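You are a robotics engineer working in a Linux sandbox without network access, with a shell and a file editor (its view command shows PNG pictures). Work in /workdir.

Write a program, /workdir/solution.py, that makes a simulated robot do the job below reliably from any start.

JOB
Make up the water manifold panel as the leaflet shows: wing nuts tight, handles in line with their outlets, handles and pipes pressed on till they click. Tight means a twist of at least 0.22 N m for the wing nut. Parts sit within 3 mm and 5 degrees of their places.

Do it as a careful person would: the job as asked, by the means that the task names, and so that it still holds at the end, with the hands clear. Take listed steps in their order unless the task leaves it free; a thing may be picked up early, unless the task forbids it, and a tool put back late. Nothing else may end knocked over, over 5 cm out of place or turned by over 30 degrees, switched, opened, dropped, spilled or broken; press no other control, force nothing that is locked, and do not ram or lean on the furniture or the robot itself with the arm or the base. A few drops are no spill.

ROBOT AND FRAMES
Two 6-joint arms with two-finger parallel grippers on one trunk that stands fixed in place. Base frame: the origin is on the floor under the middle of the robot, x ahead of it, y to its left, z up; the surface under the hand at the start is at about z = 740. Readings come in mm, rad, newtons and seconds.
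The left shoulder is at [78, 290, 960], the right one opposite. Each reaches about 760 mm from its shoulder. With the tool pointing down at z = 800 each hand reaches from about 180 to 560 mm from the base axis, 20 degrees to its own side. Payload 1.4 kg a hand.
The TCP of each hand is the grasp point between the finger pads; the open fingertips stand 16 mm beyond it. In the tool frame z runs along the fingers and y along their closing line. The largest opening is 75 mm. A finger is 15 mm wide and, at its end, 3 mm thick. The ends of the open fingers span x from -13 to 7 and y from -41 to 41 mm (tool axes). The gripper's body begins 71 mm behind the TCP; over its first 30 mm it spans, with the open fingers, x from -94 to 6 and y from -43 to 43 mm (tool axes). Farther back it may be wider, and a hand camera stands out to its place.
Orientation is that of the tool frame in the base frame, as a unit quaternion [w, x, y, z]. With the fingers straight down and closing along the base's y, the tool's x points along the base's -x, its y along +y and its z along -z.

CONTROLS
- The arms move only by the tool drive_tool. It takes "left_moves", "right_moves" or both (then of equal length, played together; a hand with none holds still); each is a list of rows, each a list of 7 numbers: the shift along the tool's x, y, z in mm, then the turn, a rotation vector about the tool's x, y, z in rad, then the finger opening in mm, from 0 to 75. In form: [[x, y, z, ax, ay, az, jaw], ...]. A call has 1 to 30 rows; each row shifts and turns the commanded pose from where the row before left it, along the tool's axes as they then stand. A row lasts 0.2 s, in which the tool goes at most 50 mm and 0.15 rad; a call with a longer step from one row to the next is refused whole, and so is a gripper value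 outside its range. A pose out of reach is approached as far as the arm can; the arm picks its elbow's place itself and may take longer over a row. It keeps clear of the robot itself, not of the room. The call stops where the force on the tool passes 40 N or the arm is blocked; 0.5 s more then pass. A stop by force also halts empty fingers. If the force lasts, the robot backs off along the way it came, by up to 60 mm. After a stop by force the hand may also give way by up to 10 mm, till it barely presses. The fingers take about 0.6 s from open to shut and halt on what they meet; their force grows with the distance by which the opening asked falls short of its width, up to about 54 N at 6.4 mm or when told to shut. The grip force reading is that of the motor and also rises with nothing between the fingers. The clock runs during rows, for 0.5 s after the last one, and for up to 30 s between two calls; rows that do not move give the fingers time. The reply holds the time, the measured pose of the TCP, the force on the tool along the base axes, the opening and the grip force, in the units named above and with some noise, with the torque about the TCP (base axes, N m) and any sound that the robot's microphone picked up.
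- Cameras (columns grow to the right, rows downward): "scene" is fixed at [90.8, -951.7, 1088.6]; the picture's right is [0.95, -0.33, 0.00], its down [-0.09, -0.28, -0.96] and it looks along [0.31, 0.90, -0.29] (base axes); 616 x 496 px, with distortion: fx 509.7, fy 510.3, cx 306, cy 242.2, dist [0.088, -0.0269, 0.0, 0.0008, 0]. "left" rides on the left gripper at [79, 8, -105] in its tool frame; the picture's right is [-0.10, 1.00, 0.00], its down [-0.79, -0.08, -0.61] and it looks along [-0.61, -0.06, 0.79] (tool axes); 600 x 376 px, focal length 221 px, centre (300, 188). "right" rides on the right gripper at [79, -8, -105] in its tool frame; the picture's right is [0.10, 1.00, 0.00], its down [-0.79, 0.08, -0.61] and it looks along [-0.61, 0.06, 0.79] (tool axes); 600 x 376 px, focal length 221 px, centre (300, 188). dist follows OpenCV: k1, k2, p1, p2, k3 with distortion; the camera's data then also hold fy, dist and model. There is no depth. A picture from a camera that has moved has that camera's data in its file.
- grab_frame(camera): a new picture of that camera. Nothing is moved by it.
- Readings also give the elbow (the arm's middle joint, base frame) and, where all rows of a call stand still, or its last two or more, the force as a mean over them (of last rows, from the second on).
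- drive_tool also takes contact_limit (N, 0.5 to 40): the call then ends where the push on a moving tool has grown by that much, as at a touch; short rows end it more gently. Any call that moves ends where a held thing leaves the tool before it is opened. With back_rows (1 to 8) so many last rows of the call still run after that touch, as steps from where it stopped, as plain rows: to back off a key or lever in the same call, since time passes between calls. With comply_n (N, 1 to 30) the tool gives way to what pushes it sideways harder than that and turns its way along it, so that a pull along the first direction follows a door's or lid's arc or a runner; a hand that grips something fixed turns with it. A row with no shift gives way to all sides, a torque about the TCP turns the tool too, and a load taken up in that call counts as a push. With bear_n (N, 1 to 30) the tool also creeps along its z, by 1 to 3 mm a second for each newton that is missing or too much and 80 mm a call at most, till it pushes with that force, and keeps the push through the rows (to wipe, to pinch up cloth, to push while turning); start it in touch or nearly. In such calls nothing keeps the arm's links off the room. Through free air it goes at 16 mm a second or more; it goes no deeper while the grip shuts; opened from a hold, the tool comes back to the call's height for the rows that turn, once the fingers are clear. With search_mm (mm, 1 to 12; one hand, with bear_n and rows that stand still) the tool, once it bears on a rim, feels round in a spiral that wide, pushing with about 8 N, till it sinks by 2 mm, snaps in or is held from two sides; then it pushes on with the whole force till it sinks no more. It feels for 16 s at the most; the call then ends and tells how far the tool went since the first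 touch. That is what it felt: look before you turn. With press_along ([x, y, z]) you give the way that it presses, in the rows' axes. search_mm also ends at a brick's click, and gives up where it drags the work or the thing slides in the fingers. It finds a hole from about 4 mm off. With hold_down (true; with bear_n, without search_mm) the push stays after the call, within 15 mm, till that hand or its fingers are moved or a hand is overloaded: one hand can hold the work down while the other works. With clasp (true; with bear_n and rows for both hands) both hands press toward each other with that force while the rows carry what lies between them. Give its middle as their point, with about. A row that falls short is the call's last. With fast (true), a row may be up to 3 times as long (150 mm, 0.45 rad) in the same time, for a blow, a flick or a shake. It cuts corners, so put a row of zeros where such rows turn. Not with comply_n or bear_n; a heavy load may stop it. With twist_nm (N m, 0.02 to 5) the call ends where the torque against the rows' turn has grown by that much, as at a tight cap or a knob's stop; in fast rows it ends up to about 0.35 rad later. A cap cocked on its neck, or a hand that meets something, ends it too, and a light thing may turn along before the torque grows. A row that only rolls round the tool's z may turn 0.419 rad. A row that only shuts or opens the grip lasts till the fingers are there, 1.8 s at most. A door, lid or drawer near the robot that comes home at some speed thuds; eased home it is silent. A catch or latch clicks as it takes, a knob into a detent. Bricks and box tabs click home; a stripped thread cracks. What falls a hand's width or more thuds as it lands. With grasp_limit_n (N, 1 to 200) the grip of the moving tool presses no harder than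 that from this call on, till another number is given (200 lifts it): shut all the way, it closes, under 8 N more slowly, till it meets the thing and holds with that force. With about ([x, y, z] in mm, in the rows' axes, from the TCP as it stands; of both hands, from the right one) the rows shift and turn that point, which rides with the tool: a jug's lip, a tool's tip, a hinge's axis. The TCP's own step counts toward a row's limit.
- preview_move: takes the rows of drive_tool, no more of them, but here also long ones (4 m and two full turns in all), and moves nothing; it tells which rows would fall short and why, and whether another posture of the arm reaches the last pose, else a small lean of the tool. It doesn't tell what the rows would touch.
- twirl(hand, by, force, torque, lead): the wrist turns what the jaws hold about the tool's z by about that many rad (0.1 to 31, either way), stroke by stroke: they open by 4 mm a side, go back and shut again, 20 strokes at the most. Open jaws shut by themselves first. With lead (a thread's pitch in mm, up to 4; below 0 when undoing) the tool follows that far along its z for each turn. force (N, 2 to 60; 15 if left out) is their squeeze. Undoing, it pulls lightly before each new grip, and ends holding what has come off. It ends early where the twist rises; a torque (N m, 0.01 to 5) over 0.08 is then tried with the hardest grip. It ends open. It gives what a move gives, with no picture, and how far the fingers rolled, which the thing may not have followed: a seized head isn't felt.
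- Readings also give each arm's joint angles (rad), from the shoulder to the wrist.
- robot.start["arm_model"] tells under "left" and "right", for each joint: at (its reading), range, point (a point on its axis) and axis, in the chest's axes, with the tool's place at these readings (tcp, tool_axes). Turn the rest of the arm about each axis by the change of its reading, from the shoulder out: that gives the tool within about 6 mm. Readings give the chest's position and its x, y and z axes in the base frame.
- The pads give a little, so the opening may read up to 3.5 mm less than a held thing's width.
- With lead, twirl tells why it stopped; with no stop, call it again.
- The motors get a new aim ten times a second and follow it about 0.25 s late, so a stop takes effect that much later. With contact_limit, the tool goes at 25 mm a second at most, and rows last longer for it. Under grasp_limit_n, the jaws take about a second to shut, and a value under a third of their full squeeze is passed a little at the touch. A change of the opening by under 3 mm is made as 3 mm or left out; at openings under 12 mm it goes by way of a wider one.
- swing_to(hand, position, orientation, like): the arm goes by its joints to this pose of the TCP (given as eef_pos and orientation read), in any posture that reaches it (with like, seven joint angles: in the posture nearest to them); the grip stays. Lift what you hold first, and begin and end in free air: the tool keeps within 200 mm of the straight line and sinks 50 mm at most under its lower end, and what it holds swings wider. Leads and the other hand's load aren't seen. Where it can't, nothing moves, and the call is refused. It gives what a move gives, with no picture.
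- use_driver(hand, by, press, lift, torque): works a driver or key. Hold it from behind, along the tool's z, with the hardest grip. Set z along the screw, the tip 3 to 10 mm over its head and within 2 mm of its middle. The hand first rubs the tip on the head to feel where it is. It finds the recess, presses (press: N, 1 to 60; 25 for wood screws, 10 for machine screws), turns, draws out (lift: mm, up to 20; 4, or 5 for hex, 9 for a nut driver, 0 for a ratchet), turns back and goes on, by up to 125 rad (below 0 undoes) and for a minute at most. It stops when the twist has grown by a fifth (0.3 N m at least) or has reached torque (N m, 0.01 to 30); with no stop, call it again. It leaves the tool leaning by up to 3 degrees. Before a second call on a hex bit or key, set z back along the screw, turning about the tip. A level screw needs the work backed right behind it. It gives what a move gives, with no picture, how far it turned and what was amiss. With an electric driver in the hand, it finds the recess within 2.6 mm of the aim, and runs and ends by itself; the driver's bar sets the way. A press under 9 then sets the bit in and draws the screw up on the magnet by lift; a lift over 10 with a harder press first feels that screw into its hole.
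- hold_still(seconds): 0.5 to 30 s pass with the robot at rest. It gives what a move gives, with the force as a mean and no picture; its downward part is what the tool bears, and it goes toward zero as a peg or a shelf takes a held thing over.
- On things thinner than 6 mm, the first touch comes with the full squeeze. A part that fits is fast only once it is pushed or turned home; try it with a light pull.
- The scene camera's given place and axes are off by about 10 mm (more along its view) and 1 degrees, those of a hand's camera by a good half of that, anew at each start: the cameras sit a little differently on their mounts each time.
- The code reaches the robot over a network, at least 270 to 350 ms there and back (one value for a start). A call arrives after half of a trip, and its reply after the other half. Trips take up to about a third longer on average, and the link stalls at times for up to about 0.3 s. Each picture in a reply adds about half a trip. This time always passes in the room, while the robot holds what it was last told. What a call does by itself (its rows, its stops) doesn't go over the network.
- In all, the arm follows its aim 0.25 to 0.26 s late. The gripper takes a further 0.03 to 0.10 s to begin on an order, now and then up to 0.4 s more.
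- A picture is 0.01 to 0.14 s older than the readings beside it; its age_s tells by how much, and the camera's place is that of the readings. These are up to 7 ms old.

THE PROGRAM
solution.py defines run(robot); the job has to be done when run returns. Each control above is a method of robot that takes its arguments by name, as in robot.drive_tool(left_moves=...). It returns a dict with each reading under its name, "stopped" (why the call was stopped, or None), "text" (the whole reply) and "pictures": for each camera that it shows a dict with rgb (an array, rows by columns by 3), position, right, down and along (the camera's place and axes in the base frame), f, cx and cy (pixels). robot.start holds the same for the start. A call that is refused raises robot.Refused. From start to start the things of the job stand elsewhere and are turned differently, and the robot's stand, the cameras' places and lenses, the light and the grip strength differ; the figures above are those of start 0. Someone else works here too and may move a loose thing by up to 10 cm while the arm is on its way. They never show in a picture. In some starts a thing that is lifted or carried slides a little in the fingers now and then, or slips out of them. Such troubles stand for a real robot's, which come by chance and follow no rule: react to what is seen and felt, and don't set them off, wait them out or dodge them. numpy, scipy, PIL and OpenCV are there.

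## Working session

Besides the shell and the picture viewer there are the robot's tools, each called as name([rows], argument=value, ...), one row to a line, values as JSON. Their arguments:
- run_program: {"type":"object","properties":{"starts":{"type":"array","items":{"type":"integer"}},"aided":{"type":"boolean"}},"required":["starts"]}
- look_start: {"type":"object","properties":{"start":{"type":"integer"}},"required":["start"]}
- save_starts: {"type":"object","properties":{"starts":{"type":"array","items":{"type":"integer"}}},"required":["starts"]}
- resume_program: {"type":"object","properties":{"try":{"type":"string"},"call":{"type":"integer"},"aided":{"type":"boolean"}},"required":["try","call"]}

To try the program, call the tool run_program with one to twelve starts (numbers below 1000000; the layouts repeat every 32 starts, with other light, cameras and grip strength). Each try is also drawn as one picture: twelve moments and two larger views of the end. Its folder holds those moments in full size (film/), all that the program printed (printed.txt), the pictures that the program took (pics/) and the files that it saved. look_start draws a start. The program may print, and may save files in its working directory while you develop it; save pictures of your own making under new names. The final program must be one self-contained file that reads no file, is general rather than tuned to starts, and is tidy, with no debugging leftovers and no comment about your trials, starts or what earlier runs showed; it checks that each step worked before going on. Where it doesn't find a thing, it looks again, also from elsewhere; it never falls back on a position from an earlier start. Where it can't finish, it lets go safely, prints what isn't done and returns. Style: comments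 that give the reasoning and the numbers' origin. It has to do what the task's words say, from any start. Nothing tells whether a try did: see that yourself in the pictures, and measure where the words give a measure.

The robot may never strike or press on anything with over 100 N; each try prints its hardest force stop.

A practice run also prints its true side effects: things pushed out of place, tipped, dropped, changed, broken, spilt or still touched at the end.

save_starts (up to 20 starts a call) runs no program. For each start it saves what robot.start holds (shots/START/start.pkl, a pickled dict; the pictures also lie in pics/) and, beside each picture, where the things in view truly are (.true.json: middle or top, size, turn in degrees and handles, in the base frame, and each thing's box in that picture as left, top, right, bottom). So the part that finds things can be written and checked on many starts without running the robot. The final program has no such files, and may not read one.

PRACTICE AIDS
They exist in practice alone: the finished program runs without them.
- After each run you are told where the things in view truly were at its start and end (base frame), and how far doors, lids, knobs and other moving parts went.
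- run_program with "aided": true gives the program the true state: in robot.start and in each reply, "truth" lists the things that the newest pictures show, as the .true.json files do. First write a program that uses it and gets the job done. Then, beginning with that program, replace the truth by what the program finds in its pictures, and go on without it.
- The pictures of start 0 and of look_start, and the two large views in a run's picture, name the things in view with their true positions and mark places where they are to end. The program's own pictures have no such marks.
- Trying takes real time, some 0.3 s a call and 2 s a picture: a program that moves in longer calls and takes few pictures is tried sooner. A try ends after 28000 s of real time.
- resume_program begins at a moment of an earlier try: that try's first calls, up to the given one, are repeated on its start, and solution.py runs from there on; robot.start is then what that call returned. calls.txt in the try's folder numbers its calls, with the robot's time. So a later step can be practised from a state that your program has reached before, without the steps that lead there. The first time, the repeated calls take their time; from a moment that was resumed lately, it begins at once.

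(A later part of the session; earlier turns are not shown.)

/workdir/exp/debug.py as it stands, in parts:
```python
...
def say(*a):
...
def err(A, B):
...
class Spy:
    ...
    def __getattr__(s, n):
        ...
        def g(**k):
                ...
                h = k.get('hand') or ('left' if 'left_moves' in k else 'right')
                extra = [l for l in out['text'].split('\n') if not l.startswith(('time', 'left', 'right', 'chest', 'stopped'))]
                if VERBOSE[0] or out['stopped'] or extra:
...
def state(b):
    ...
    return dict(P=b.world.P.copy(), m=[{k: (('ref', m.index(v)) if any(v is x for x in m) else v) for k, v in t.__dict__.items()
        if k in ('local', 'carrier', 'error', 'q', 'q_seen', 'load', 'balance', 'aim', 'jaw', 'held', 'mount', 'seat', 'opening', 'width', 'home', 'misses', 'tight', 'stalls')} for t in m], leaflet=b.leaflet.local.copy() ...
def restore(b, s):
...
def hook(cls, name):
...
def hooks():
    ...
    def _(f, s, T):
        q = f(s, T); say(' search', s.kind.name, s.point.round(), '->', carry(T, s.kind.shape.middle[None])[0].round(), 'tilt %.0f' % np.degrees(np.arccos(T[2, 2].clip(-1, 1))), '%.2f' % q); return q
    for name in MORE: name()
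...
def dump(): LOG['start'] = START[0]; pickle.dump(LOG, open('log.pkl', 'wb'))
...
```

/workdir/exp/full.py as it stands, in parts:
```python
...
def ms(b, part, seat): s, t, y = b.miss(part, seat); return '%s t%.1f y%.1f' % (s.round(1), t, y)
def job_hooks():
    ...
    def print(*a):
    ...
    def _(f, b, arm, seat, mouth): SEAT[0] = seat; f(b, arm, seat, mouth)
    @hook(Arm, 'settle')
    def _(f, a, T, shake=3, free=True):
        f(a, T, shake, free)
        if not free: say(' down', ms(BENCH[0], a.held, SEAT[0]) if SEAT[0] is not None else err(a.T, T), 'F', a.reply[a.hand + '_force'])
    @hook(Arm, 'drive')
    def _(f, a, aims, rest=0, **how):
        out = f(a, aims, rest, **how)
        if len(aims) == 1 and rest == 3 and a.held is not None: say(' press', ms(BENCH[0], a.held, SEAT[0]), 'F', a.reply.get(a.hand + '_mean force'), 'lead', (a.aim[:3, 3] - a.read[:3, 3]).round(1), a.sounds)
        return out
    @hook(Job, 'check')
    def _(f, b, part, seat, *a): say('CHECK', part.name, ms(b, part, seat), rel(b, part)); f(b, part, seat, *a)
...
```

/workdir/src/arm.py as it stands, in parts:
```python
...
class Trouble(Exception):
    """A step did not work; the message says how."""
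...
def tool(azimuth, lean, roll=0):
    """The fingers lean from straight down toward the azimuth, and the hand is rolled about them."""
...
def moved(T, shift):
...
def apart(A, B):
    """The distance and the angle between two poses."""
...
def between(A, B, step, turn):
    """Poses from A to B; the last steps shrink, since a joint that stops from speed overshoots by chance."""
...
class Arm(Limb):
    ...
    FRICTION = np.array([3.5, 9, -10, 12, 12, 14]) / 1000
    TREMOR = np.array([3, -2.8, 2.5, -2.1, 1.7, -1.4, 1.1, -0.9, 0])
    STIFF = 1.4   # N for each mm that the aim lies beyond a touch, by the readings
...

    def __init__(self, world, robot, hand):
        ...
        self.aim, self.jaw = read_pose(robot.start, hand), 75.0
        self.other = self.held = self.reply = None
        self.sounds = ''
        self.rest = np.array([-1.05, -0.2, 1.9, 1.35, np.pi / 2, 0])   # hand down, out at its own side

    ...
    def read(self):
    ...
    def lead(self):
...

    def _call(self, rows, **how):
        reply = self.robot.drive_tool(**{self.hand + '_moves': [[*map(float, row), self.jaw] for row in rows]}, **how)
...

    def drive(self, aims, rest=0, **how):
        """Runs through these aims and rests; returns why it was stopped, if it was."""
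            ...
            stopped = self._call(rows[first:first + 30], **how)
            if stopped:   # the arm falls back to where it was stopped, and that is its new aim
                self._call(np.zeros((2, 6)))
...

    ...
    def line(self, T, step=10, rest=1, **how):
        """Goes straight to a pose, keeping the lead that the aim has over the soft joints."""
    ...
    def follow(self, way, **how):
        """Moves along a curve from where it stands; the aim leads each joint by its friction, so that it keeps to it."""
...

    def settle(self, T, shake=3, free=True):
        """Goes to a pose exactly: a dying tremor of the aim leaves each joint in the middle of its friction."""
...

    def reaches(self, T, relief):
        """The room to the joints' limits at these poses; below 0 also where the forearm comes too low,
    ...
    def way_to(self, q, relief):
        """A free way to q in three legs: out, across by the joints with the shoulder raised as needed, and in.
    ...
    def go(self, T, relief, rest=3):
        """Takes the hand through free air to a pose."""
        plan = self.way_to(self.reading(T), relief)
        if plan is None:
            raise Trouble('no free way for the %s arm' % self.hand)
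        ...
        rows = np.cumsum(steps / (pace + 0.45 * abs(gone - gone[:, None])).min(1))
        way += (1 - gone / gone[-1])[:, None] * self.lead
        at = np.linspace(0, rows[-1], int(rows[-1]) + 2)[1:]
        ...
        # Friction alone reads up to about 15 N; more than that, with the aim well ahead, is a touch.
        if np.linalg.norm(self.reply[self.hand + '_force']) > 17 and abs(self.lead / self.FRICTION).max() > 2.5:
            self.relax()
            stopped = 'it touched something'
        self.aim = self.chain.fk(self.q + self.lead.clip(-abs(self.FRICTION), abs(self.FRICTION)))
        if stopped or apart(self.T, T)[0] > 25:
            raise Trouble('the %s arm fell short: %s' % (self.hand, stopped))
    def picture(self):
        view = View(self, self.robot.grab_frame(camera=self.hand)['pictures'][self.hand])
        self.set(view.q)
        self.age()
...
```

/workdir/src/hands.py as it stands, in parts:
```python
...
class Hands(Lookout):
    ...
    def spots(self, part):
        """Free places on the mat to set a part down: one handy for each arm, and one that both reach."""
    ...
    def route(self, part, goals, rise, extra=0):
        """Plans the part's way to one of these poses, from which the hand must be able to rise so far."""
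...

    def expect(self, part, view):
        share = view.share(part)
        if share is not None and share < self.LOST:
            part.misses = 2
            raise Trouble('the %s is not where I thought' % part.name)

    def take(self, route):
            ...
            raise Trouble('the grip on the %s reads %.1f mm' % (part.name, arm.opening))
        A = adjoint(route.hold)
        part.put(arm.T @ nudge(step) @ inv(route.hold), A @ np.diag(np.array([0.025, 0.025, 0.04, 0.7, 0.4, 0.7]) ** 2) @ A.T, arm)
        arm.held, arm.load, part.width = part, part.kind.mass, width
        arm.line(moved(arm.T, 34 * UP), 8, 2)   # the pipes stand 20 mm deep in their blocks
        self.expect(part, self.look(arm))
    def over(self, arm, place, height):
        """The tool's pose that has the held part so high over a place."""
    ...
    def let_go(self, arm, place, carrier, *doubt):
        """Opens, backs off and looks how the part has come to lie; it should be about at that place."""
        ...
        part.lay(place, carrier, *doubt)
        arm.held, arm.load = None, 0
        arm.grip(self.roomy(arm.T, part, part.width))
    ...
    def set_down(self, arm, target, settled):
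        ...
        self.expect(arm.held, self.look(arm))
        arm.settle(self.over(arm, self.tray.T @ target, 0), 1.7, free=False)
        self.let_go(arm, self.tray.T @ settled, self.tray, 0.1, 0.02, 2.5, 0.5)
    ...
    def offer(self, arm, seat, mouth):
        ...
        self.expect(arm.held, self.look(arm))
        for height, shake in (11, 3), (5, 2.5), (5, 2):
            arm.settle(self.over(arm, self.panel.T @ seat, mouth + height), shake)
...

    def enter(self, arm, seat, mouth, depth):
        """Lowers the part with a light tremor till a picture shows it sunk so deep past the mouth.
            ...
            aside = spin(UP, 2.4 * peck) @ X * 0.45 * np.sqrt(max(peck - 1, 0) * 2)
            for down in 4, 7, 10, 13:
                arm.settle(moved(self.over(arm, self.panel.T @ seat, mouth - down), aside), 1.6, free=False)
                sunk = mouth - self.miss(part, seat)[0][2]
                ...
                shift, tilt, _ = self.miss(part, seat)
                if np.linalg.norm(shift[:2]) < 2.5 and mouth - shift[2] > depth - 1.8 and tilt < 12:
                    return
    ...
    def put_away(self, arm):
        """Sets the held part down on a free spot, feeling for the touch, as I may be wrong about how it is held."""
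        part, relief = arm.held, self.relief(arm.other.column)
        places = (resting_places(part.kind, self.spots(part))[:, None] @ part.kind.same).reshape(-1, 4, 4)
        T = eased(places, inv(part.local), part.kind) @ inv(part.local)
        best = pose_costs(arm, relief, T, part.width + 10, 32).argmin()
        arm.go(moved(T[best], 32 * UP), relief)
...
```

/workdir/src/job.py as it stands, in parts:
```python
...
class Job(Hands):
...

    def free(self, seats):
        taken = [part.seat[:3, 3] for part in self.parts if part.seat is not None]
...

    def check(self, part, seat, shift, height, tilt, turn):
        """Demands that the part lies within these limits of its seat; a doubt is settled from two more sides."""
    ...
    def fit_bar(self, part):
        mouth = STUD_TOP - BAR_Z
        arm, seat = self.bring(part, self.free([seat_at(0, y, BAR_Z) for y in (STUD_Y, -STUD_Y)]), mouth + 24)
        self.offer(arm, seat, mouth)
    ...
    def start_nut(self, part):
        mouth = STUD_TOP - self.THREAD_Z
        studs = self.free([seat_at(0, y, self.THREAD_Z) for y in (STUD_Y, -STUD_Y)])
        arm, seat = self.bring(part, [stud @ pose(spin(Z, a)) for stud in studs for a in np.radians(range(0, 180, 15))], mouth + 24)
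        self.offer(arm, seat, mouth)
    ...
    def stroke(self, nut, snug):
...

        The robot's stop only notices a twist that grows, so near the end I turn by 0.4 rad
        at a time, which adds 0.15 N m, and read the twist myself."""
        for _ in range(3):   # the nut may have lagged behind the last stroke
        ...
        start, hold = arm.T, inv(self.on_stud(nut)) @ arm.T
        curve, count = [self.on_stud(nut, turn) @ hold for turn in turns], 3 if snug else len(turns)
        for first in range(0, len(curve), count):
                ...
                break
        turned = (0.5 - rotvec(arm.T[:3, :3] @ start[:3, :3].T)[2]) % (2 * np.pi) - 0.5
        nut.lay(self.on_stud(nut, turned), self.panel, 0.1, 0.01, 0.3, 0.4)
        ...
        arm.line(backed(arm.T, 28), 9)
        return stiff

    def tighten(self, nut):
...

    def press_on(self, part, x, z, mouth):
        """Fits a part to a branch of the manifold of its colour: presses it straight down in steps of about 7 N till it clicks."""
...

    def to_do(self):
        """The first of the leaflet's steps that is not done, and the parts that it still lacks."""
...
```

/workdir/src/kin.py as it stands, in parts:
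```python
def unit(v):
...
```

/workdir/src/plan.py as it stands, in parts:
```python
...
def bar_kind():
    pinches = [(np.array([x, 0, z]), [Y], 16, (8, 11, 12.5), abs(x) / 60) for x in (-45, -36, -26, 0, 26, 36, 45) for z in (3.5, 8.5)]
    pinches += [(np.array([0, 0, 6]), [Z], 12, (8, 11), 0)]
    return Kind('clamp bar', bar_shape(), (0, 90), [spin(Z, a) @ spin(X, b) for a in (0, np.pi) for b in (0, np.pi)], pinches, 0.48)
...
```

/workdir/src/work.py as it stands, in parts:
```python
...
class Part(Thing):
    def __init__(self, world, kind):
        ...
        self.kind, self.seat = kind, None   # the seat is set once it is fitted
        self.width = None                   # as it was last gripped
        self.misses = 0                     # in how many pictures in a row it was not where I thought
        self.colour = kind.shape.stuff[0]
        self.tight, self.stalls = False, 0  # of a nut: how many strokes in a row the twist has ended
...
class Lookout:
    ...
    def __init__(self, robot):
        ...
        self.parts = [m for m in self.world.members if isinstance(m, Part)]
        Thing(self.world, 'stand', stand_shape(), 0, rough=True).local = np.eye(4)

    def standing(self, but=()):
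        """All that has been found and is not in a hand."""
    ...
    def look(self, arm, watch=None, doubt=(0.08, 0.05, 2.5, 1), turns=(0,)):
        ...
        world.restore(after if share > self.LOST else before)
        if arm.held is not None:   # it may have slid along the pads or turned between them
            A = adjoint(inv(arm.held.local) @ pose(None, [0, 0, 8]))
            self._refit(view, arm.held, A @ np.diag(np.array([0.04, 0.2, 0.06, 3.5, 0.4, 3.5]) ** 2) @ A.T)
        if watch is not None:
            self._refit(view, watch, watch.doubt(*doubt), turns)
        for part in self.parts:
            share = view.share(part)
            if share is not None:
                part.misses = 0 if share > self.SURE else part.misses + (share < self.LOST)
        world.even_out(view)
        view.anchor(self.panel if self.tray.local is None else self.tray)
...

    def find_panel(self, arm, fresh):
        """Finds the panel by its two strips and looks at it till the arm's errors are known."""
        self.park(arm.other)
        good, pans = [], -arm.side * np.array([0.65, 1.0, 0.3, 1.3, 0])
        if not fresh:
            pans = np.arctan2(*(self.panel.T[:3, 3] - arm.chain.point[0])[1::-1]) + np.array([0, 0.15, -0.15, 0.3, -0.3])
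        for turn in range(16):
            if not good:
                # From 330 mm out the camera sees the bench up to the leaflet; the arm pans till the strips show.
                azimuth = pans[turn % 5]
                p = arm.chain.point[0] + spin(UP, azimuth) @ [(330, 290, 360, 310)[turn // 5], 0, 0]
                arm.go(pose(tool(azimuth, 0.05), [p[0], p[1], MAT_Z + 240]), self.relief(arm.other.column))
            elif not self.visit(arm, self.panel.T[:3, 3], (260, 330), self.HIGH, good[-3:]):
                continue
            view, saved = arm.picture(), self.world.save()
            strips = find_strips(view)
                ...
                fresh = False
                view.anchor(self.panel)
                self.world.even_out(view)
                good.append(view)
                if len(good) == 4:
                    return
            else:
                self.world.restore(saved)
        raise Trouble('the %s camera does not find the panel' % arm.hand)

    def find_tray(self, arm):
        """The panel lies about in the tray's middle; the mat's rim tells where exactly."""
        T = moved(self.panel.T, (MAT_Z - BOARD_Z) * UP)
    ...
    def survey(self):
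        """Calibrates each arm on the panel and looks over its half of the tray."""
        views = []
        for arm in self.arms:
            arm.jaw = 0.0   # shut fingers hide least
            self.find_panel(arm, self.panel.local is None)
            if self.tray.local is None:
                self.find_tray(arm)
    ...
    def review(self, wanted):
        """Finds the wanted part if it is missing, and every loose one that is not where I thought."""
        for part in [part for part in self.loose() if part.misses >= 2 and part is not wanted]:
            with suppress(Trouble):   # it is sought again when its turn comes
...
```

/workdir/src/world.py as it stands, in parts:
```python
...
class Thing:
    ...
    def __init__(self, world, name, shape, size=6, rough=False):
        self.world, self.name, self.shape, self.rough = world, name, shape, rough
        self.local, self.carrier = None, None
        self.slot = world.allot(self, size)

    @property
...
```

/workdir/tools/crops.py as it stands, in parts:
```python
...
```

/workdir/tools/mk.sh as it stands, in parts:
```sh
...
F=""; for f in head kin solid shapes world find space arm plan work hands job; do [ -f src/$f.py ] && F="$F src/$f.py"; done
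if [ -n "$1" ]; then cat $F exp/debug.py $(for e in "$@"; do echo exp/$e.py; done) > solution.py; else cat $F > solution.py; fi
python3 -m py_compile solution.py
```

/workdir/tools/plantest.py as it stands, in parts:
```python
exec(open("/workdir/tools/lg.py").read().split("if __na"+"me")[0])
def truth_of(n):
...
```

```bash
cd /workdir; mkdir -p bak/ctx10; cp src/*.py bak/ctx10/; cat > /tmp/ed.py <<'E'
import re
def sub(f,a,b,n=1):
    s=open(f).read(); assert s.count(a)>=1,(f,a); assert n==0 or s.count(a)==n,(f,a,s.count(a)); open(f,'w').write(s.replace(a,b))
def span(f,a,z,b):
    s=open(f).read(); assert s.count(a)==1,(f,a,s.count(a)); i=s.index(a); j=s.index(z,i+1) if z else len(s); open(f,'w').write(s[:i]+b+s[j:])
E
cat > /tmp/e1.py <<'E'
exec(open('/tmp/ed.py').read())
f='src/arm.py'
sub(f,"""    TREMOR = np""","""    SOFT = np.array([3, 2.8, 2.2, 55, 47, 45]) / 1000   # rad by which each joint lags for a N m, likewise
    TREMOR = np""")
sub(f,"""        self.other = self.held = self.reply = None
        self.sounds = ''
""","""        self.other, self.reply, self.sounds = None, robot.start, ''
        self.hold(None)
""")
span(f,"    def _call(self","    def drive(",'''    def hold(self, part):
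        self.held, self.load, self.trim = part, part.kind.mass if part else 0, 0

    def sag(self, q):
        """By how much the aim must lead each joint to hold up the load."""
        p, axes, T = self._joints(q)
        return self.trim + self.SOFT * (np.cross(T[:3, 3] - p, 9.81e-3 * self.load * UP) * axes).sum(1)

    def _note(self, reply):
        self.sounds += str(reply.get('heard', ''))
        for arm in self, self.other:
            arm.reply = reply
            arm.set(arm.chain.ik(read_pose(reply, arm.hand))[0], reply[arm.hand + '_opening'])
        return reply['stopped']

    def _call(self, rows, **how):
        return self._note(self.robot.drive_tool(**{self.hand + '_moves': [[*map(float, row), self.jaw] for row in rows]}, **how))

    def take_aim(self):
        """Names the aim outright, where the tool stands: rows only add to it, and a stop leaves it unknown."""
        aim = self.chain.fk(self.q + self.sag(self.q))
        with suppress(self.robot.Refused):
            self._note(self.robot.swing_to(hand=self.hand, position=aim[:3, 3].tolist(), like=self.reply[self.hand + '_joint angles'],
                                           orientation=np.roll(Rot.from_matrix(aim[:3, :3]).as_quat(), 1).tolist()))
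            self.aim = aim

''')
sub(f,"and that is its new aim","and about there lies its new aim")
span(f,"    def settle(self","    def reaches(",'''    def settle(self, T, shake=3):
        """Goes to a pose exactly: a dying tremor of the aim leaves each joint in the middle of its friction."""
        q = self.reading(T)
        goal = self.chain.fk(q + self.sag(q))
        way = between(self.aim, goal, 6, 0.09) + [goal] * 4
        tremor = np.r_[np.zeros(max(len(way) - len(self.TREMOR), 0)), self.TREMOR.clip(-shake, shake)]
        q = self.chain.ik(np.array(way + [goal] * (len(tremor) - len(way))))[0]
        stopped = self.drive(self.chain.fk(q + np.outer(tremor, self.FRICTION)))
        if stopped:
            raise Trouble('the %s arm was %s' % (self.hand, stopped))

    def line_up(self, T):
        """Settles in free air till the joints happen to stop right, and learns how a heavy load drags on them."""
        for _ in range(4):
            self.settle(T, 2.5)
            self.trim += 0.6 * (self.reading(T) - self.q) * (self.load > 0)
            if np.less(apart(self.T, T), (1.3, 0.017)).all():
                break

''')
sub(f,'''        plan = self.way_to(self.reading(T), relief)
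        if plan''','''        self.take_aim()
        q = self.reading(T)
        plan = self.way_to(q, relief)
        if plan''')
sub(f,"way += (1 - gone / gone[-1])[:, None] * self.lead","way += self.lead + np.outer(gone / gone[-1], self.sag(q) - self.lead)")
sub(f,"""abs(self.lead / self.FRICTION).max() > 2.5:""","""abs((self.lead - self.sag(q)) / self.FRICTION).max() > 2.5:""")
sub(f,"""        self.aim = self.chain.fk(self.q + self.lead.clip(-abs(self.FRICTION), abs(self.FRICTION)))
""","")
sub(f,"""        view = View(self, self.robot.grab_frame(camera=self.hand)['pictures'][self.hand])
""","""        reply = self.robot.grab_frame(camera=self.hand)
        self.sounds += str(reply.get('heard', ''))
        view = View(self, reply['pictures'][self.hand])
""")

f='src/hands.py'
sub(f,"""        A = adjoint(route.hold)
        part.put(""","""        A, part.home = adjoint(route.hold), inv(self.tray.T) @ part.T @ route.grip @ inv(route.hold)
        part.put(""")
sub(f,"""        arm.held, arm.load, part.width = part, part.kind.mass, width
""","""        part.loosen(spread(Z, 0.08 * (part.shape.radius < 30), 0, 0, 0))   # the pads don't square a round hub
        part.width = width
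        arm.hold(part)
""")
sub(f,"arm.held, arm.load = None, 0","arm.hold(None)",2)
sub(f,", free=False)",")",2)
span(f,"        for height, shake in (11, 3)","    def enter(",'''        arm.settle(self.over(arm, self.panel.T @ seat, mouth + 11))
        self.expect(arm.held, self.look(arm))
        for _ in range(3):
            arm.line_up(self.over(arm, self.panel.T @ seat, mouth + 5))
            self.expect(arm.held, self.look(arm))
            shift, tilt, turn = self.miss(arm.held, seat)
            if np.linalg.norm(shift[:2]) < 1.5 and max(tilt, abs(turn)) < 2:
                break

''')
sub(f,"""            for down in 4, 7, 10, 13:
""","""            if peck:
                arm.line_up(moved(self.over(arm, self.panel.T @ seat, mouth + 4), aside))
            for down in 4, 7, 10, 13:
""")
sub(f,"np.linalg.norm(shift[:2]) < 2.5 and mouth - shift[2] > depth - 1.8 and tilt < 12:","np.linalg.norm(shift[:2]) < 5 and mouth - shift[2] > depth - 1.8 and tilt < 12:   # beside it would be 8 mm")
sub(f,"""on a free spot, feeling""","""on a free spot or where it lay, feeling""")
sub(f,"""        places = (resting_places(part.kind, self.spots(part))[:, None] @ part.kind.same).reshape(-1, 4, 4)
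""","""        places = (resting_places(part.kind, self.spots(part)).reshape(-1, 1, 4, 4) @ part.kind.same).reshape(-1, 4, 4)
        places = np.array([*places, self.tray.T @ part.home])
""")
sub(f,"best = pose_costs(arm, relief, T, part.width + 10, 32).argmin()","best = (pose_costs(arm, relief, T, part.width + 10, 32) + 9 * (np.arange(len(T)) == len(T) - 1)).argmin()")

f='src/work.py'
sub(f,"self.width = None                   # as it was last gripped","self.width = self.home = None       # as and where it was last gripped")
span(f,"    def find_panel(self","            view, saved = arm.picture()",'''    def find_panel(self, arm, fresh):
        """Finds the panel by its two strips and looks at it till the arm's errors are known."""
        self.park(arm.other)
        good, tried = [], []
        for turn in range(16):
            if fresh:   # from about 300 mm out the camera sees the bench up to the leaflet; the arm pans till the strips show
                azimuth = -arm.side * (0.65, 1.0, 0.3, 1.3, 0)[turn % 5]
                p = arm.chain.point[0] + spin(UP, azimuth) @ [(330, 270, 360, 300)[turn // 5], 0, 0]
                arm.go(pose(tool(azimuth, 0.05), [p[0], p[1], MAT_Z + 240]), self.relief(arm.other.column))
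            elif not self.visit(arm, self.panel.T[:3, 3], (260, 330) if good else (320, 380), self.HIGH, tried[-3:]):
                continue
''')
sub(f,"""                view.anchor(self.panel)
                self.world.even_out(view)
                good.append(view)
                if len(good) == 4:
                    return
            else:
                self.world.restore(saved)
""","""                self.world.even_out(view)
                good.append(view)
            else:
                self.world.restore(saved)
            if not fresh:
                view.anchor(self.panel)
                tried.append(view)
            if len(good) == 4:
                return
""")
sub(f,"""        views = []
        for arm in self.arms:
            arm.jaw""","""        views = []
        if self.troubled:   # the other arm may see it better
            self.arms.reverse()
        for arm in self.arms:
            arm.jaw""")

f='src/job.py'
span(f,"    def free(self","    def check(",'''    def free(self, seats, part):
        """Those of the seats on which no other part of its kind is."""
        taken = [carry(inv(self.panel.T), other.middle[None])[0] for other in self.parts
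                 if other.kind is part.kind and other is not part and other.local is not None]
        return [seat for seat in seats if all(np.linalg.norm((seat[:3, 3] - p)[:2]) > 15 for p in taken)]

''')
sub(f,"for y in (STUD_Y, -STUD_Y)]), mouth + 24)","for y in (STUD_Y, -STUD_Y)], part), mouth + 24)")
sub(f,"""self.THREAD_Z) for y in (STUD_Y, -STUD_Y)])
        arm""","""self.THREAD_Z) for y in (STUD_Y, -STUD_Y)], part)
        arm""")
sub(f,", free=False)",")")
span(f,"        curve, count = [self.on","        turned = (0.5",'''        curve, twist, stopped = [self.on_stud(nut, turn) @ hold for turn in turns], 0, None
        while curve and twist < self.TWIST and not stopped:
            count = len(curve) if not snug else 3 if twist < 0.3 else 2
            stopped, curve = arm.follow(curve[:count], twist_nm=self.TWIST if snug else 0.45), curve[count:]
            twist = arm.reply[arm.hand + '_ft_torque'][2]
''')
sub(f,"        return stiff\n","        return twist >= self.TWIST or 'torque' in str(stopped)\n")
span(f,"    def press_on(self","    def to_do(",'''    def start_on(self, part, x, z, mouth):
        """Sets a part loosely on a branch of the manifold of its colour."""
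        seats = [seat_at(self.SIDE[part.colour] * (SEAT_X + x), y, SEAT_Z + z) for y in BRANCHES]
        arm, seat = self.bring(part, self.free(seats, part), mouth + 24)
        self.offer(arm, seat, mouth)
        arm.sounds = ''
        self.enter(arm, seat, mouth, 4)
        return arm, seat

    def press_home(self, arm, seat, turn):
        """Presses the held part straight down in steps of about 7 N till it clicks; it may end turned so far."""
        part = arm.held
        for _ in range(16):
            room = 35 - arm.push   # at 40 N the robot would back off and pull the part out again
            if 'snap' in arm.sounds or room < 2 or arm.drive([moved(arm.aim, -min(room / arm.STIFF, 5) * UP)], 3):
                break
        self.panel.loosen(spread(Z, 0.004, 0, 0.7, 0))
        self.let_go(arm, self.panel.T @ seat, self.panel, 0.08, 0.015, 0.5, 1.2)
        if 'snap' not in arm.sounds:
            raise Trouble('the %s has not clicked' % part.name)
        self.check(part, seat, 3, 3, 5, turn)

    def fit_handle(self, part):
        """Once clicked it can't be turned, so it is pressed only when it is gripped and seen from above, and in line."""
        stem = STEM_X, STEM_FOOT, STEM_TOP - STEM_FOOT
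        arm, seat = self.start_on(part, *stem)
        if lean_of(arm.T) > 0.72 or unit(arm.camera[:3, 3] - part.middle)[2] < 0.45:   # the stem keeps it upright meanwhile
            self.let_go(arm, self.panel.T @ moved(seat, 2 * UP), self.panel, 0.15, 0.03, 0.7, 1.5)
            arm, seat = self.start_on(part, *stem)
        for _ in range(5):
            shift, _, turn = self.miss(part, seat)
            if abs(turn) < 1.6:
                return self.press_home(arm, seat, 4.2)
            arm.settle(self.over(arm, self.panel.T @ seat, shift[2]), 1.6)
            arm.loosen(1)
            self.expect(part, self.look(arm))
        raise Trouble('the %s does not come into line' % part.name)

    def fit_pipe(self, part):
        self.press_home(*self.start_on(part, SOCKET_X, SOCKET_TOP - SOCKET_DEPTH, SOCKET_DEPTH), 180)

''')
sub(f,"so near the end I turn by 0.4 rad\n        at a time, which adds 0.15 N m,","so near the end I turn by 0.3 rad\n        or so at a time, which adds about 0.15 N m,")
f='src/plan.py'
sub(f,"pinches += [(np.array([0, 0, 6]), [Z], 12, (8, 11), 0)]","pinches += [(np.array([x, 0, 6]), [Z], 12, (8, 11), abs(x) / 60) for x in (-42, -24, 0, 24, 42)]")

f='exp/full.py'
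span(f,"    @hook(Arm, 'settle')","    @hook(Arm, 'drive')",'''    @hook(Arm, 'settle')
    def _(f, a, T, shake=3):
        f(a, T, shake)
        if shake < 2: say(' down', ms(BENCH[0], a.held, SEAT[0]) if SEAT[0] is not None and a.held else err(a.T, T), 'F', a.reply[a.hand + '_force'])
        else: say(' settle', a.hand[0], err(a.T, T), 'lead', ((a.lead - a.sag(a.q)) * 1000).round(), *(['trim', (a.trim * np.ones(6) * 1000).round()] if a.load else []))
    @hook(Arm, 'take_aim')
    def _(f, a):
        T, t = a.T, a.reply['time']; f(a)
        if apart(T, a.T)[0] > 3 or a.reply['time'] == t: say(' AIM moved', err(a.T, T), a.reply['time'] - t)
''')
f='exp/debug.py'
sub(f,"'chest', 'stopped'))]","'chest', 'stopped')) and 'so far' not in l]")
sub(f,"'home', 'misses'","'home', 'trim', 'misses'")
E
python3 /tmp/e1.py && sh tools/mk.sh full && grep -n "self.arms = " src/work.py && grep -n "def offer" -A8 tools/plantest.py | head -3; cat src/head.py; head -5 tools/lg.py | cut -c1-200
```

```text
37:        self.arms = left, right = [Arm(self.world, robot, hand) for hand in ('left', 'right')]
38:    def offer(s,arm,seat,m): s.moving.seat=seat; raise StopIteration
39-    def tighten(s,nut):
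40-        nut.tight=True
from collections import Counter
from contextlib import suppress

import cv2
import numpy as np
from numpy.linalg import inv
from scipy.linalg import block_diag
from scipy.ndimage import gaussian_filter1d, maximum_filter1d
from scipy.spatial import ConvexHull
from scipy.spatial.transform import Rotation as Rot

DICE = np.random.default_rng(1)   # for the searches that go by random trials
import sys,os,glob,json; os.chdir('/workdir'); sys.path.insert(0,'tools')
for f in 'head kin solid shapes world find space arm plan work hands job'.split():
    if os.path.exists(f'src/{f}.py'): exec(compile(open(f'src/{f}.py').read(),f'src/{f}.py','exec'))
exec(open('exp/debug.py').read())
from crops import grid
```

```bash
cd /workdir; sed -n 6,60p tools/lg.py | cut -c1-240
```

```text
def say(*a): print(*a)
class Run:
    def __init__(s,name):
        s.dir=(glob.glob(f'runs/{name}')+glob.glob(f'runs/{name}*'))[0]; s.L=pickle.load(open(s.dir+'/log.pkl','rb')); s.start=s.L['start']; s._b=None
        s.pics=[c[0] for c in s.L['calls'] if c[1]=='grab_frame']; s.files=sorted((f for f in glob.glob(s.dir+'/pics/*.png') if not os.path.basename(f).startswith('000')),key=lambda f:int(os.path.basename(f).split('_')[0]))[-len(s.pics):]
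    @property
    def b(s):
        if s._b is None: s._b=globals().get('Job',Lookout)(s)
        return s._b
    def picture(s,call):
        f=s.files[s.pics.index(call)]; p=json.load(open(f[:-4]+'.json')); p['rgb']=cv2.imread(f)[...,::-1]; return p
    def view(s,i):
        e=s.L['views'][i]; import copy; restore(s.b,copy.deepcopy(e)); a=s.b.arms[e['hand']=='right']; v=View(a,s.picture(e['call'])); v.anchor(s.b.panel if s.b.tray.local is None else s.b.tray); return v
    def show(s,i,z=3,crop=(170,40,430,230),dots=True):
        v=s.view(i); im=overlay(s.b.world,v,z,crop=crop,dots=dots); cv2.putText(im,str(i),(3,18),0,.6,(255,255,0),2); return im
def overlay(w,v,s=3,things=None,crop=None,dots=True):
    things=things or [t for t in w.things() if t.name!='palm']
    e=Edges(v,things,3); im=cv2.resize(v.rgb[...,::-1],None,fx=s,fy=s,interpolation=cv2.INTER_CUBIC)
    im=(255*(im/255)**.75).astype('u1')
    if len(e.uv) and dots:
        o,sc=e.pick(np.zeros(len(e.uv)),np.ones(len(e.uv)))
        for u,a,b in zip(e.uv,o,sc): cv2.circle(im,tuple(((u+.5)*s).astype(int)),0 if s<3 else 1,(255,0,255) if abs(a)>1 else (0,255,0) if b>.3 else (0,255,255),-1)
    if crop: im=im[int(crop[1]*s):int(crop[3]*s),int(crop[0]*s):int(crop[2]*s)]
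    return im[::-1,::-1].copy()
if __name__=='__main__':
    r=Run(sys.argv[1]); I=eval(sys.argv[2]); k=eval('dict(%s)'%(sys.argv[3] if len(sys.argv)>3 else '')); n=k.pop('n',2)
    cv2.imwrite('view/a.png',grid([r.show(i,**k) for i in I],n))
```

```bash
cd /workdir; cat > /tmp/e2.py <<'E'
exec(open('/tmp/ed.py').read())
f='src/world.py'
sub(f,"""        self.local, self.carrier = None, None
""","""        self.local, self.carrier = None, None
        self.misses = 0   # in how many pictures in a row it was not where I thought
""")
f='src/work.py'
sub(f,"""        self.misses = 0                     # in how many pictures in a row it was not where I thought
""","")
sub(f,"""        for part in self.parts:
            share = view.share(part)
            if share is not None:
                part.misses = 0 if share > self.SURE else part.misses + (share < self.LOST)
""","""        for thing in self.parts + [self.panel]:
            share = view.share(thing)
            if share is not None:
                thing.misses = 0 if share > self.SURE else thing.misses + (share < self.LOST)
""")
sub(f,"""rough=True).local = np.eye(4)
""","""rough=True).local = np.eye(4)
        self.blank = self.world.save()
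""")
sub(f,"""        if self.troubled:   # the other arm may see it better
""","""        if self.troubled:   # begin afresh, with the other arm
            self.world.restore(self.blank)
""")
sub(f,"""    def find_tray(self""","""    def track_panel(self, view):
        \"\"\"Fits the panel and all that is on it from random places within the 10 cm by which it may have been moved.\"\"\"
        things = [thing for thing in self.standing() if self.panel in (thing, thing.carrier)]
        self.world.fit(view, [self.tray, view.limb.fingers])
        T, saved = self.panel.T, self.world.save()
        best = self.SURE, saved
        for k in range(60):
            shift = spin(UP, 2.4 * k) @ X * 16 * k ** 0.5   # a sunflower's spiral covers the ground evenly
            self.world.restore(saved)
            self.panel.put(moved(T @ pose(spin(Z, DICE.normal() * min(k / 50, 0.1))), shift), spread(Z, 0.12, 0.002, 16, 0.2))
            view.report = self.world.fit(view, [self.panel], 3, 34)
            if (view.share(self.panel) or 0) > self.LOST:
                view.report = self.world.fit(view, things + [self.tray])
                best = max(best, (view.share(*things) or 0, self.world.save()), key=lambda fit: fit[0])
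            if best[0] > 0.7:
                break
        self.world.restore(best[1])
        return best[0] > self.SURE

    def find_panel_again(self):
        arm, views = self.nearest(self.panel.T[:3, 3]), []
        for _ in range(4):
            if self.visit(arm, self.panel.T[:3, 3], (300, 360), self.HIGH + 40, views):
                views.append(arm.picture())
                found = self.track_panel(views[-1])
                views[-1].anchor(self.tray)
                if found:
                    self.panel.misses = 0
                    return self.inspect(self.panel.T[:3, 3], 130)
        raise Trouble('I do not find the panel again')

    def find_tray(self""")
sub(f,"""        for part in [part for part in self.loose() if part.misses >= 2""","""        if self.panel.misses >= 2:
            self.find_panel_again()
        for part in [part for part in self.loose() if part.misses >= 2""")
f='src/hands.py'
sub(f,"""    def expect(self, part, view):
        share = view.share(part)
        if share is not None and share < self.LOST:
            part.misses = 2
            raise Trouble('the %s is not where I thought' % part.name)
""","""    def expect(self, thing, view):
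        share = view.share(thing)
        if share is not None and share < self.LOST:
            thing.misses = 2
            raise Trouble('the %s is not where I thought' % thing.name)
        return view
""")
sub(f,"""        self.expect(arm.held, self.look(arm))
        arm.settle(self.over(arm, self.panel.T @ seat, mouth + 11))""","""        self.expect(self.panel, self.expect(arm.held, self.look(arm)))
        arm.settle(self.over(arm, self.panel.T @ seat, mouth + 11))""")
sub(f,"""            if arm.held is not None:
                self.put_away(arm)
""","""        if self.surveyed and self.panel.misses >= 2:
            self.find_panel_again()
        for arm in self.arms:
            if arm.held is not None:
                self.put_away(arm)
""")
E
python3 /tmp/e2.py; cat > tools/trackp.py <<'E'
exec(open("/workdir/tools/lg.py").read().split("if __na"+"me")[0])
r=Run('023_start0'); b=r.b; V=r.L['views']; pi=b.world.members.index(b.panel)
big=[i for i,e in enumerate(V) if e['report'].get(pi,(0,0))[1]>900]
print(len(V),[(i,int(V[i]['report'][pi][1])) for i in big][::max(len(big)//25,1)])
rng=np.random.default_rng(0)
mk=pickle.load(open('runs/023_start0/mark_02.pkl','rb'))
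for i in eval(sys.argv[1]):
  for t in range(3):
    b.world.P=mk['P'].copy(); v=r.view(i); T=b.panel.T.copy(); a=rng.uniform(0,7); d=rng.uniform(40,100); y=rng.normal()*.15
    b.panel.local=moved(T@pose(spin(Z,y)),d*np.array([np.cos(a),np.sin(a),0])); t0=time.time()
    ok=b.track_panel(v); print(i,round(d),round(y,2),ok,err(b.panel.T,T),round(time.time()-t0),'dist',np.linalg.norm(v.limb.camera[:3,3]-T[:3,3]).round(),flush=True)
E
OMP_NUM_THREADS=1 timeout 500 python3 tools/trackp.py '[1,2]'
```

```text
267 [(0, 1638), (1, 1264), (2, 1168), (3, 1458), (4, 979), (9, 1394), (10, 1478), (11, 1477), (12, 1459), (13, 1638), (16, 988), (19, 1552), (27, 970)]Traceback (most recent call last):
  File "/workdir/tools/trackp.py", line 11, in <module>
    ok=b.track_panel(v); print(i,round(d),round(y,2),ok,err(b.panel.T,T),round(time.time()-t0),'dist',np.linalg.norm(v.limb.camera[:3,3]-T[:3,3]).round(),flush=True)
  File "src/work.py", line 194, in track_panel
    self.world.fit(view, [self.tray, view.limb.fingers])
    ~~~~~~~~~~~~~~^^^^^^^^^^^^^^^^^^^^^^^^^^^^^^^^^^^^^^
  File "src/world.py", line 399, in fit
    edges = Edges(view, things, 3 if turn else reach)
  File "src/world.py", line 261, in __init__
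    M = inv(C) @ thing.T
        ~~~~~~~^~~~~~~~~
ValueError: matmul: Input operand 1 does not have enough dimensions (has 0, gufunc core with signature (n?,k),(k,m?)->(n?,m?) requires 1)
```

```bash
cd /workdir; sed -i 's/\[1\]>900\]/[1]>450]/' tools/trackp.py; (OMP_NUM_THREADS=1 timeout 500 python3 tools/trackp.py '[10,13,19]' > /tmp/t1.txt 2>&1 &) ; OMP_NUM_THREADS=1 timeout 500 python3 tools/trackp.py '[big[-1],big[-12],big[-30]]'; sleep 5; cat /tmp/t1.txt | tail -9
```

```text
267 [(0, 1638), (4, 979), (10, 1478), (14, 847), (19, 1552), (26, 848), (30, 606), (34, 665), (41, 734), (48, 837), (52, 705), (57, 482), (62, 613), (66, 644), (70, 635), (74, 620), (78, 586), (105, 466), (109, 495), (121, 542), (126, 490), (144, 626), (162, 647), (166, 691), (173, 726), (198, 836), (228, 725), (235, 465), (239, 656), (243, 664)]
246 56 0.1 False [-14.  -54.3   0.   -0.   -0.    5.5] 17 dist 284.0
246 89 0.05 True [ 0.8 -1.   0.1  0.  -0.  -0. ] 8 dist 283.0
246 84 -0.11 True [ 2.1  0.3  0.   0.  -0.1  0.1] 13 dist 283.0
235 89 0.01 True [0.7 0.4 0.  0.1 0.1 0.1] 3 dist 259.0
235 42 -0.19 True [ 0.4 -1.7  0.   0.1  0.1 -0.2] 1 dist 259.0
235 92 -0.05 True [0.3 1.1 0.  0.1 0.1 0.1] 5 dist 259.0
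164 65 -0.02 True [ 0.8  0.9 -0.  -0.  -0.  -0.2] 6 dist 217.0
164 80 0.05 True [ 0.3  0.6  0.   0.  -0.  -0.1] 6 dist 218.0
164 63 -0.11 True [ 1.2  0.7  0.   0.   0.1 -0.3] 6 dist 218.0
10 56 0.1 True [-3.8 -5.   0.  -0.  -0.1 -0.4] 1 dist 372.0
10 89 0.05 True [ 2.3 -1.1 -0.  -0.   0.  -0. ] 4 dist 369.0
10 84 -0.11 True [-3.4 -1.7  0.   0.  -0.  -0.2] 5 dist 372.0
13 89 0.01 True [ 1.9  3.  -0.   0.1 -0.1  0.3] 5 dist 306.0
13 42 -0.19 True [ 0.8 -0.9  0.  -0.1  0.1 -0.2] 2 dist 303.0
13 92 -0.05 True [ 1.9  2.8 -0.   0.1 -0.1  0.3] 4 dist 305.0
19 65 -0.02 True [-0.9  0.6  0.   0.  -0.1  0. ] 2 dist 283.0
19 80 0.05 True [ 0.5  1.1  0.   0.1 -0.1  0.3] 4 dist 282.0
19 63 -0.11 True [-0.9 -1.1  0.   0.  -0.1 -0.1] 3 dist 282.0
```

```bash
cd /workdir; grep -l "slipped\|left the tool\|leaves" runs/*/trace.txt runs/*/printed.txt 2>/dev/null | head; grep -h -B4 -A1 "slipped" runs/023_start16/trace.txt | cut -c1-260 | head -12
```

```text
runs/018_start0/trace.txt
runs/020_start0/trace.txt
runs/020_start2/trace.txt
runs/023_start16/trace.txt
runs/023_start2/trace.txt
runs/020_start2/printed.txt
runs/023_start16/printed.txt
[157 562s]  look 54 r clabar 0.78 true-est [-0.9  0.9  0.2] yaw -90 tilt 0
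[159 567s]  grip [ 0.1  0.7  0.3  0.2  0.  -0.2] 15.4
[161 573s]  look 55 r clabar 0.92 true-est [-0.9  1.   0.5] yaw -90 tilt 0
[162 576s]     23 {} [380.2, -418.5, 909.3] F [0.7, -1.5, -0.2] M [-0.05, 0.02, 0.0] o 0.0 stopped in row 6 (right hand): the held thing left the tool; the commanded pose  
[163 577s] PRINT Trouble: the clamp bar slipped out of the fingers
[163 577s] STEP fit_bar clamp bar
```

```bash
cd /workdir; grep -h "left the tool\|slipped" runs/018_start0/trace.txt runs/020_start0/trace.txt runs/020_start2/trace.txt runs/023_start2/trace.txt | cut -c1-230 | head; python3 - <<'E'
import pickle
L=pickle.load(open('/workdir/runs/023_start16/log.pkl','rb'))
for c in L['calls']:
    if c[0]==162: print(c[3]['stopped'])
L=pickle.load(open('/workdir/runs/023_start0/log.pkl','rb'))
print(set(str(c[3].get('stopped'))[:12]+str(c[3].get('stopped'))[25:] for c in L['calls']))
print(set(str(c[3].get('heard')) for c in L['calls']))
E
```

```text
[306 201s]     drive_tool 3 {} [431.5, -218.0, 852.9] F [-0.81, 2.56, 2.3] M [-0.14, -0.08, -0.06] o 9.2 stopped in row 3 (right hand): the held thing left the tool; the commanded pose is now the measured one ['stopped in row 3 (r
[363 1309s]     26 {'twist_nm': 0.3} [456.4, -33.1, 849.9] F [1.0, -0.3, 0.1] M [-0.03, 0.02, -0.1] o 0.0 stopped in row 25 (right hand): the held thing left the tool; the commanded pose 
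[372 1343s]     26 {'twist_nm': 0.3} [442.8, -27.4, 848.3] F [-8.6, -3.2, -3.2] M [0.08, -0.12, -0.33] o 2.9 stopped in row 10 (right hand): the held thing left the tool; the commanded pose 
[89 267s]     20 {} [484.7, -506.6, 878.6] F [0.9, -0.7, -0.2] M [0.01, 0.03, -0.05] o 0.0 stopped in row 4 (right hand): the held thing left the tool; the commanded pose  
[90 268s] PRINT Trying again: the hot manifold slipped out of the fingers
[348 1318s]     26 {'twist_nm': 0.3} [390.0, -349.0, 839.8] F [-6.3, 0.2, -0.2] M [0.01, -0.01, -0.01] o 0.0 stopped in row 13 (right hand): the held thing left the tool; the commanded pose 
[484 1678s]     6 {'twist_nm': 0.58} [379.1, -353.3, 846.8] F [-2.9, -0.7, 0.1] M [0.23, -0.1, -0.29] o 20.7 stopped in row 6 (right hand): the held thing left the tool; the commanded pose  
[720 2565s]     6 {'twist_nm': 0.58} [385.2, -156.1, 849.1] F [2.5, 1.8, 1.6] M [0.04, 0.21, -0.3] o 22.2 stopped in row 4 (right hand): the held thing left the tool; the commanded pose  
stopped in row 6 (right hand): the held thing left the tool; the commanded pose is now the measured one
{'None', 'stopped in rand): the torque grew by the amount asked; the commanded pose is now the measured one', 'stopped in rhand): the torque grew by the amount asked; the commanded pose is now the measured one', 'stopped in rnd): the force on the tool passed its limit at 42 N (the readings are from after the stop); the commanded pose is now the measured one'}
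{'None', 'snap'}
```

```bash
cd /workdir; cat > tools/cover.py <<'E'
exec(open("/workdir/tools/plantest.py").read().split("if __na"+"me")[0])
rng=np.random.default_rng(int(sys.argv[2]) if len(sys.argv)>2 else 0)
def drop(kind,relief,xy):
    pts=np.vstack([kind.shape.hull,kind.shape.points])-kind.shape.middle
    def height(R,xy):
        p=pts@R.transpose(0,2,1); return (relief.top(xy[:,None]+.97*p[...,:2])-p[...,2]).max(1)
    R=(rot(rng.normal(size=3)*(.15 if kind.mass else 1.2))@rot(UP*rng.uniform(0,7)))[None]; xy=xy[None]; z=height(R,xy)
    for k in range(260):
        s=.12*.99**k; R2=rot(rng.normal(size=(24,3))*s*min(1,30/kind.shape.radius))@R; xy2=xy+rng.normal(size=(24,2))*s*9; z2=height(R2,xy2)
        c=z2+.12*np.linalg.norm(xy2-xy,axis=1); i=c.argmin()
        if c[i]<z[0]: R,xy,z=R2[i:i+1],xy2[i:i+1],z2[i:i+1]
    return pose(R[0],np.r_[xy[0],z[0]]-R[0]@kind.shape.middle)
def build(b,stage):
    S=b.SIDE; put=lambda p,s:(p.put(b.panel.T@s,0,b.panel),setattr(p,'seat',s))
    if stage>0:
        for c in S: put(b.manifolds[c][0],seat_at(S[c]*SEAT_X,0,SEAT_Z))
    if stage>1:
        for p,y in zip(b.bars,(STUD_Y,-STUD_Y)): put(p,seat_at(0,y,BAR_Z))
    if stage>2:
        for p,y in zip(b.nuts,(STUD_Y,-STUD_Y)): put(p,seat_at(0,y,52))
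    if stage>3:
        for c in S:
            for p,y in zip(b.handles[c],BRANCHES): put(p,seat_at(S[c]*(SEAT_X+STEM_X),y,SEAT_Z+STEM_FOOT))
def case(b,n,stage,k):
    setup(b,n); build(b,stage)
    return [b.manifolds[RED]+b.manifolds[BLUE],b.bars,b.nuts,b.handles[RED]+b.handles[BLUE],b.pipes[RED]+b.pipes[BLUE]][stage][k]
def trial(b,p,stage):
    OUT.clear()
    try: [b.fit_manifold,b.fit_bar,b.start_nut,b.fit_handle,b.fit_pipe][stage](p)
    except StopIteration: return True
    except Trouble as e: return False
LIMIT=0
if __name__=='__main__':
  b=Dry(Fake(0)); res=[]
  for it in range(int(sys.argv[1])):
    n=rng.choice([k for k in range(32) if k!=14]); stage=rng.choice([0,1,1,2,2,3,3,3,4,4,4]); k=rng.integers(6 if stage>2 else 2)
    p=case(b,n,stage,k)
    if p.local is None: continue
    m=p.middle[:2]; xy=m+unit(b.panel.T[:2,3]-m)*rng.uniform(0,110)+rng.normal(size=2)*30
    if xy[0]<185: continue
    T=drop(p.kind,b.relief(but=[p]),xy); p.put(T,0); t=time.time(); L=carry(inv(b.tray.T),p.middle[None])[0]; Lp=carry(inv(b.panel.T),p.middle[None])[0]
    ok=trial(b,p,stage); res.append((n,stage,k,T,ok)); pickle.dump(res,open('/workdir/view/cover%s.pkl'%sys.argv[2],'wb'))
    print(len(res)-1,'OK ' if ok else 'BAD',n,p.name,'tray',L.round(),'panel',Lp.round(),'tilt %.0f'%np.degrees(np.arccos(T[2,2])),' '.join(OUT),'%.0fs'%(time.time()-t),flush=True)
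E
OMP_NUM_THREADS=1 timeout 100 python3 tools/cover.py 6 0
```

```text
0 OK  27 blue handle tray [-154.  141.    8.] panel [-154.  142.  -10.] tilt 90 H13r9>3~ H8l17>69 4s
1 OK  8 red pipe tray [ -45. -333.    8.] panel [ -45. -332.  -10.] tilt 90 P6r29>59 2s
2 OK  9 cold manifold tray [-39. 100.  50.] panel [-39. 102.  32.] tilt 5 M4r15>10 4s
3 BAD 2 clamp bar tray [-58. 359.   8.] panel [-62. 359. -10.] tilt 90  5s
4 OK  15 blue pipe tray [155. 301.   8.] panel [ 94. 314. -10.] tilt 89 P14l45>40~ P2r10>10 11s
5 OK  11 wing nut tray [-144. -104.    7.] panel [-143. -102.  -11.] tilt 121 N20r26>10~ N5r29>59 3s
```

```bash
cd /workdir; sh tools/mk.sh full; (OMP_NUM_THREADS=1 nohup nice python3 tools/cover.py 420 1 > view/cover1.txt 2>&1 &)
```

```text
(no output)
```

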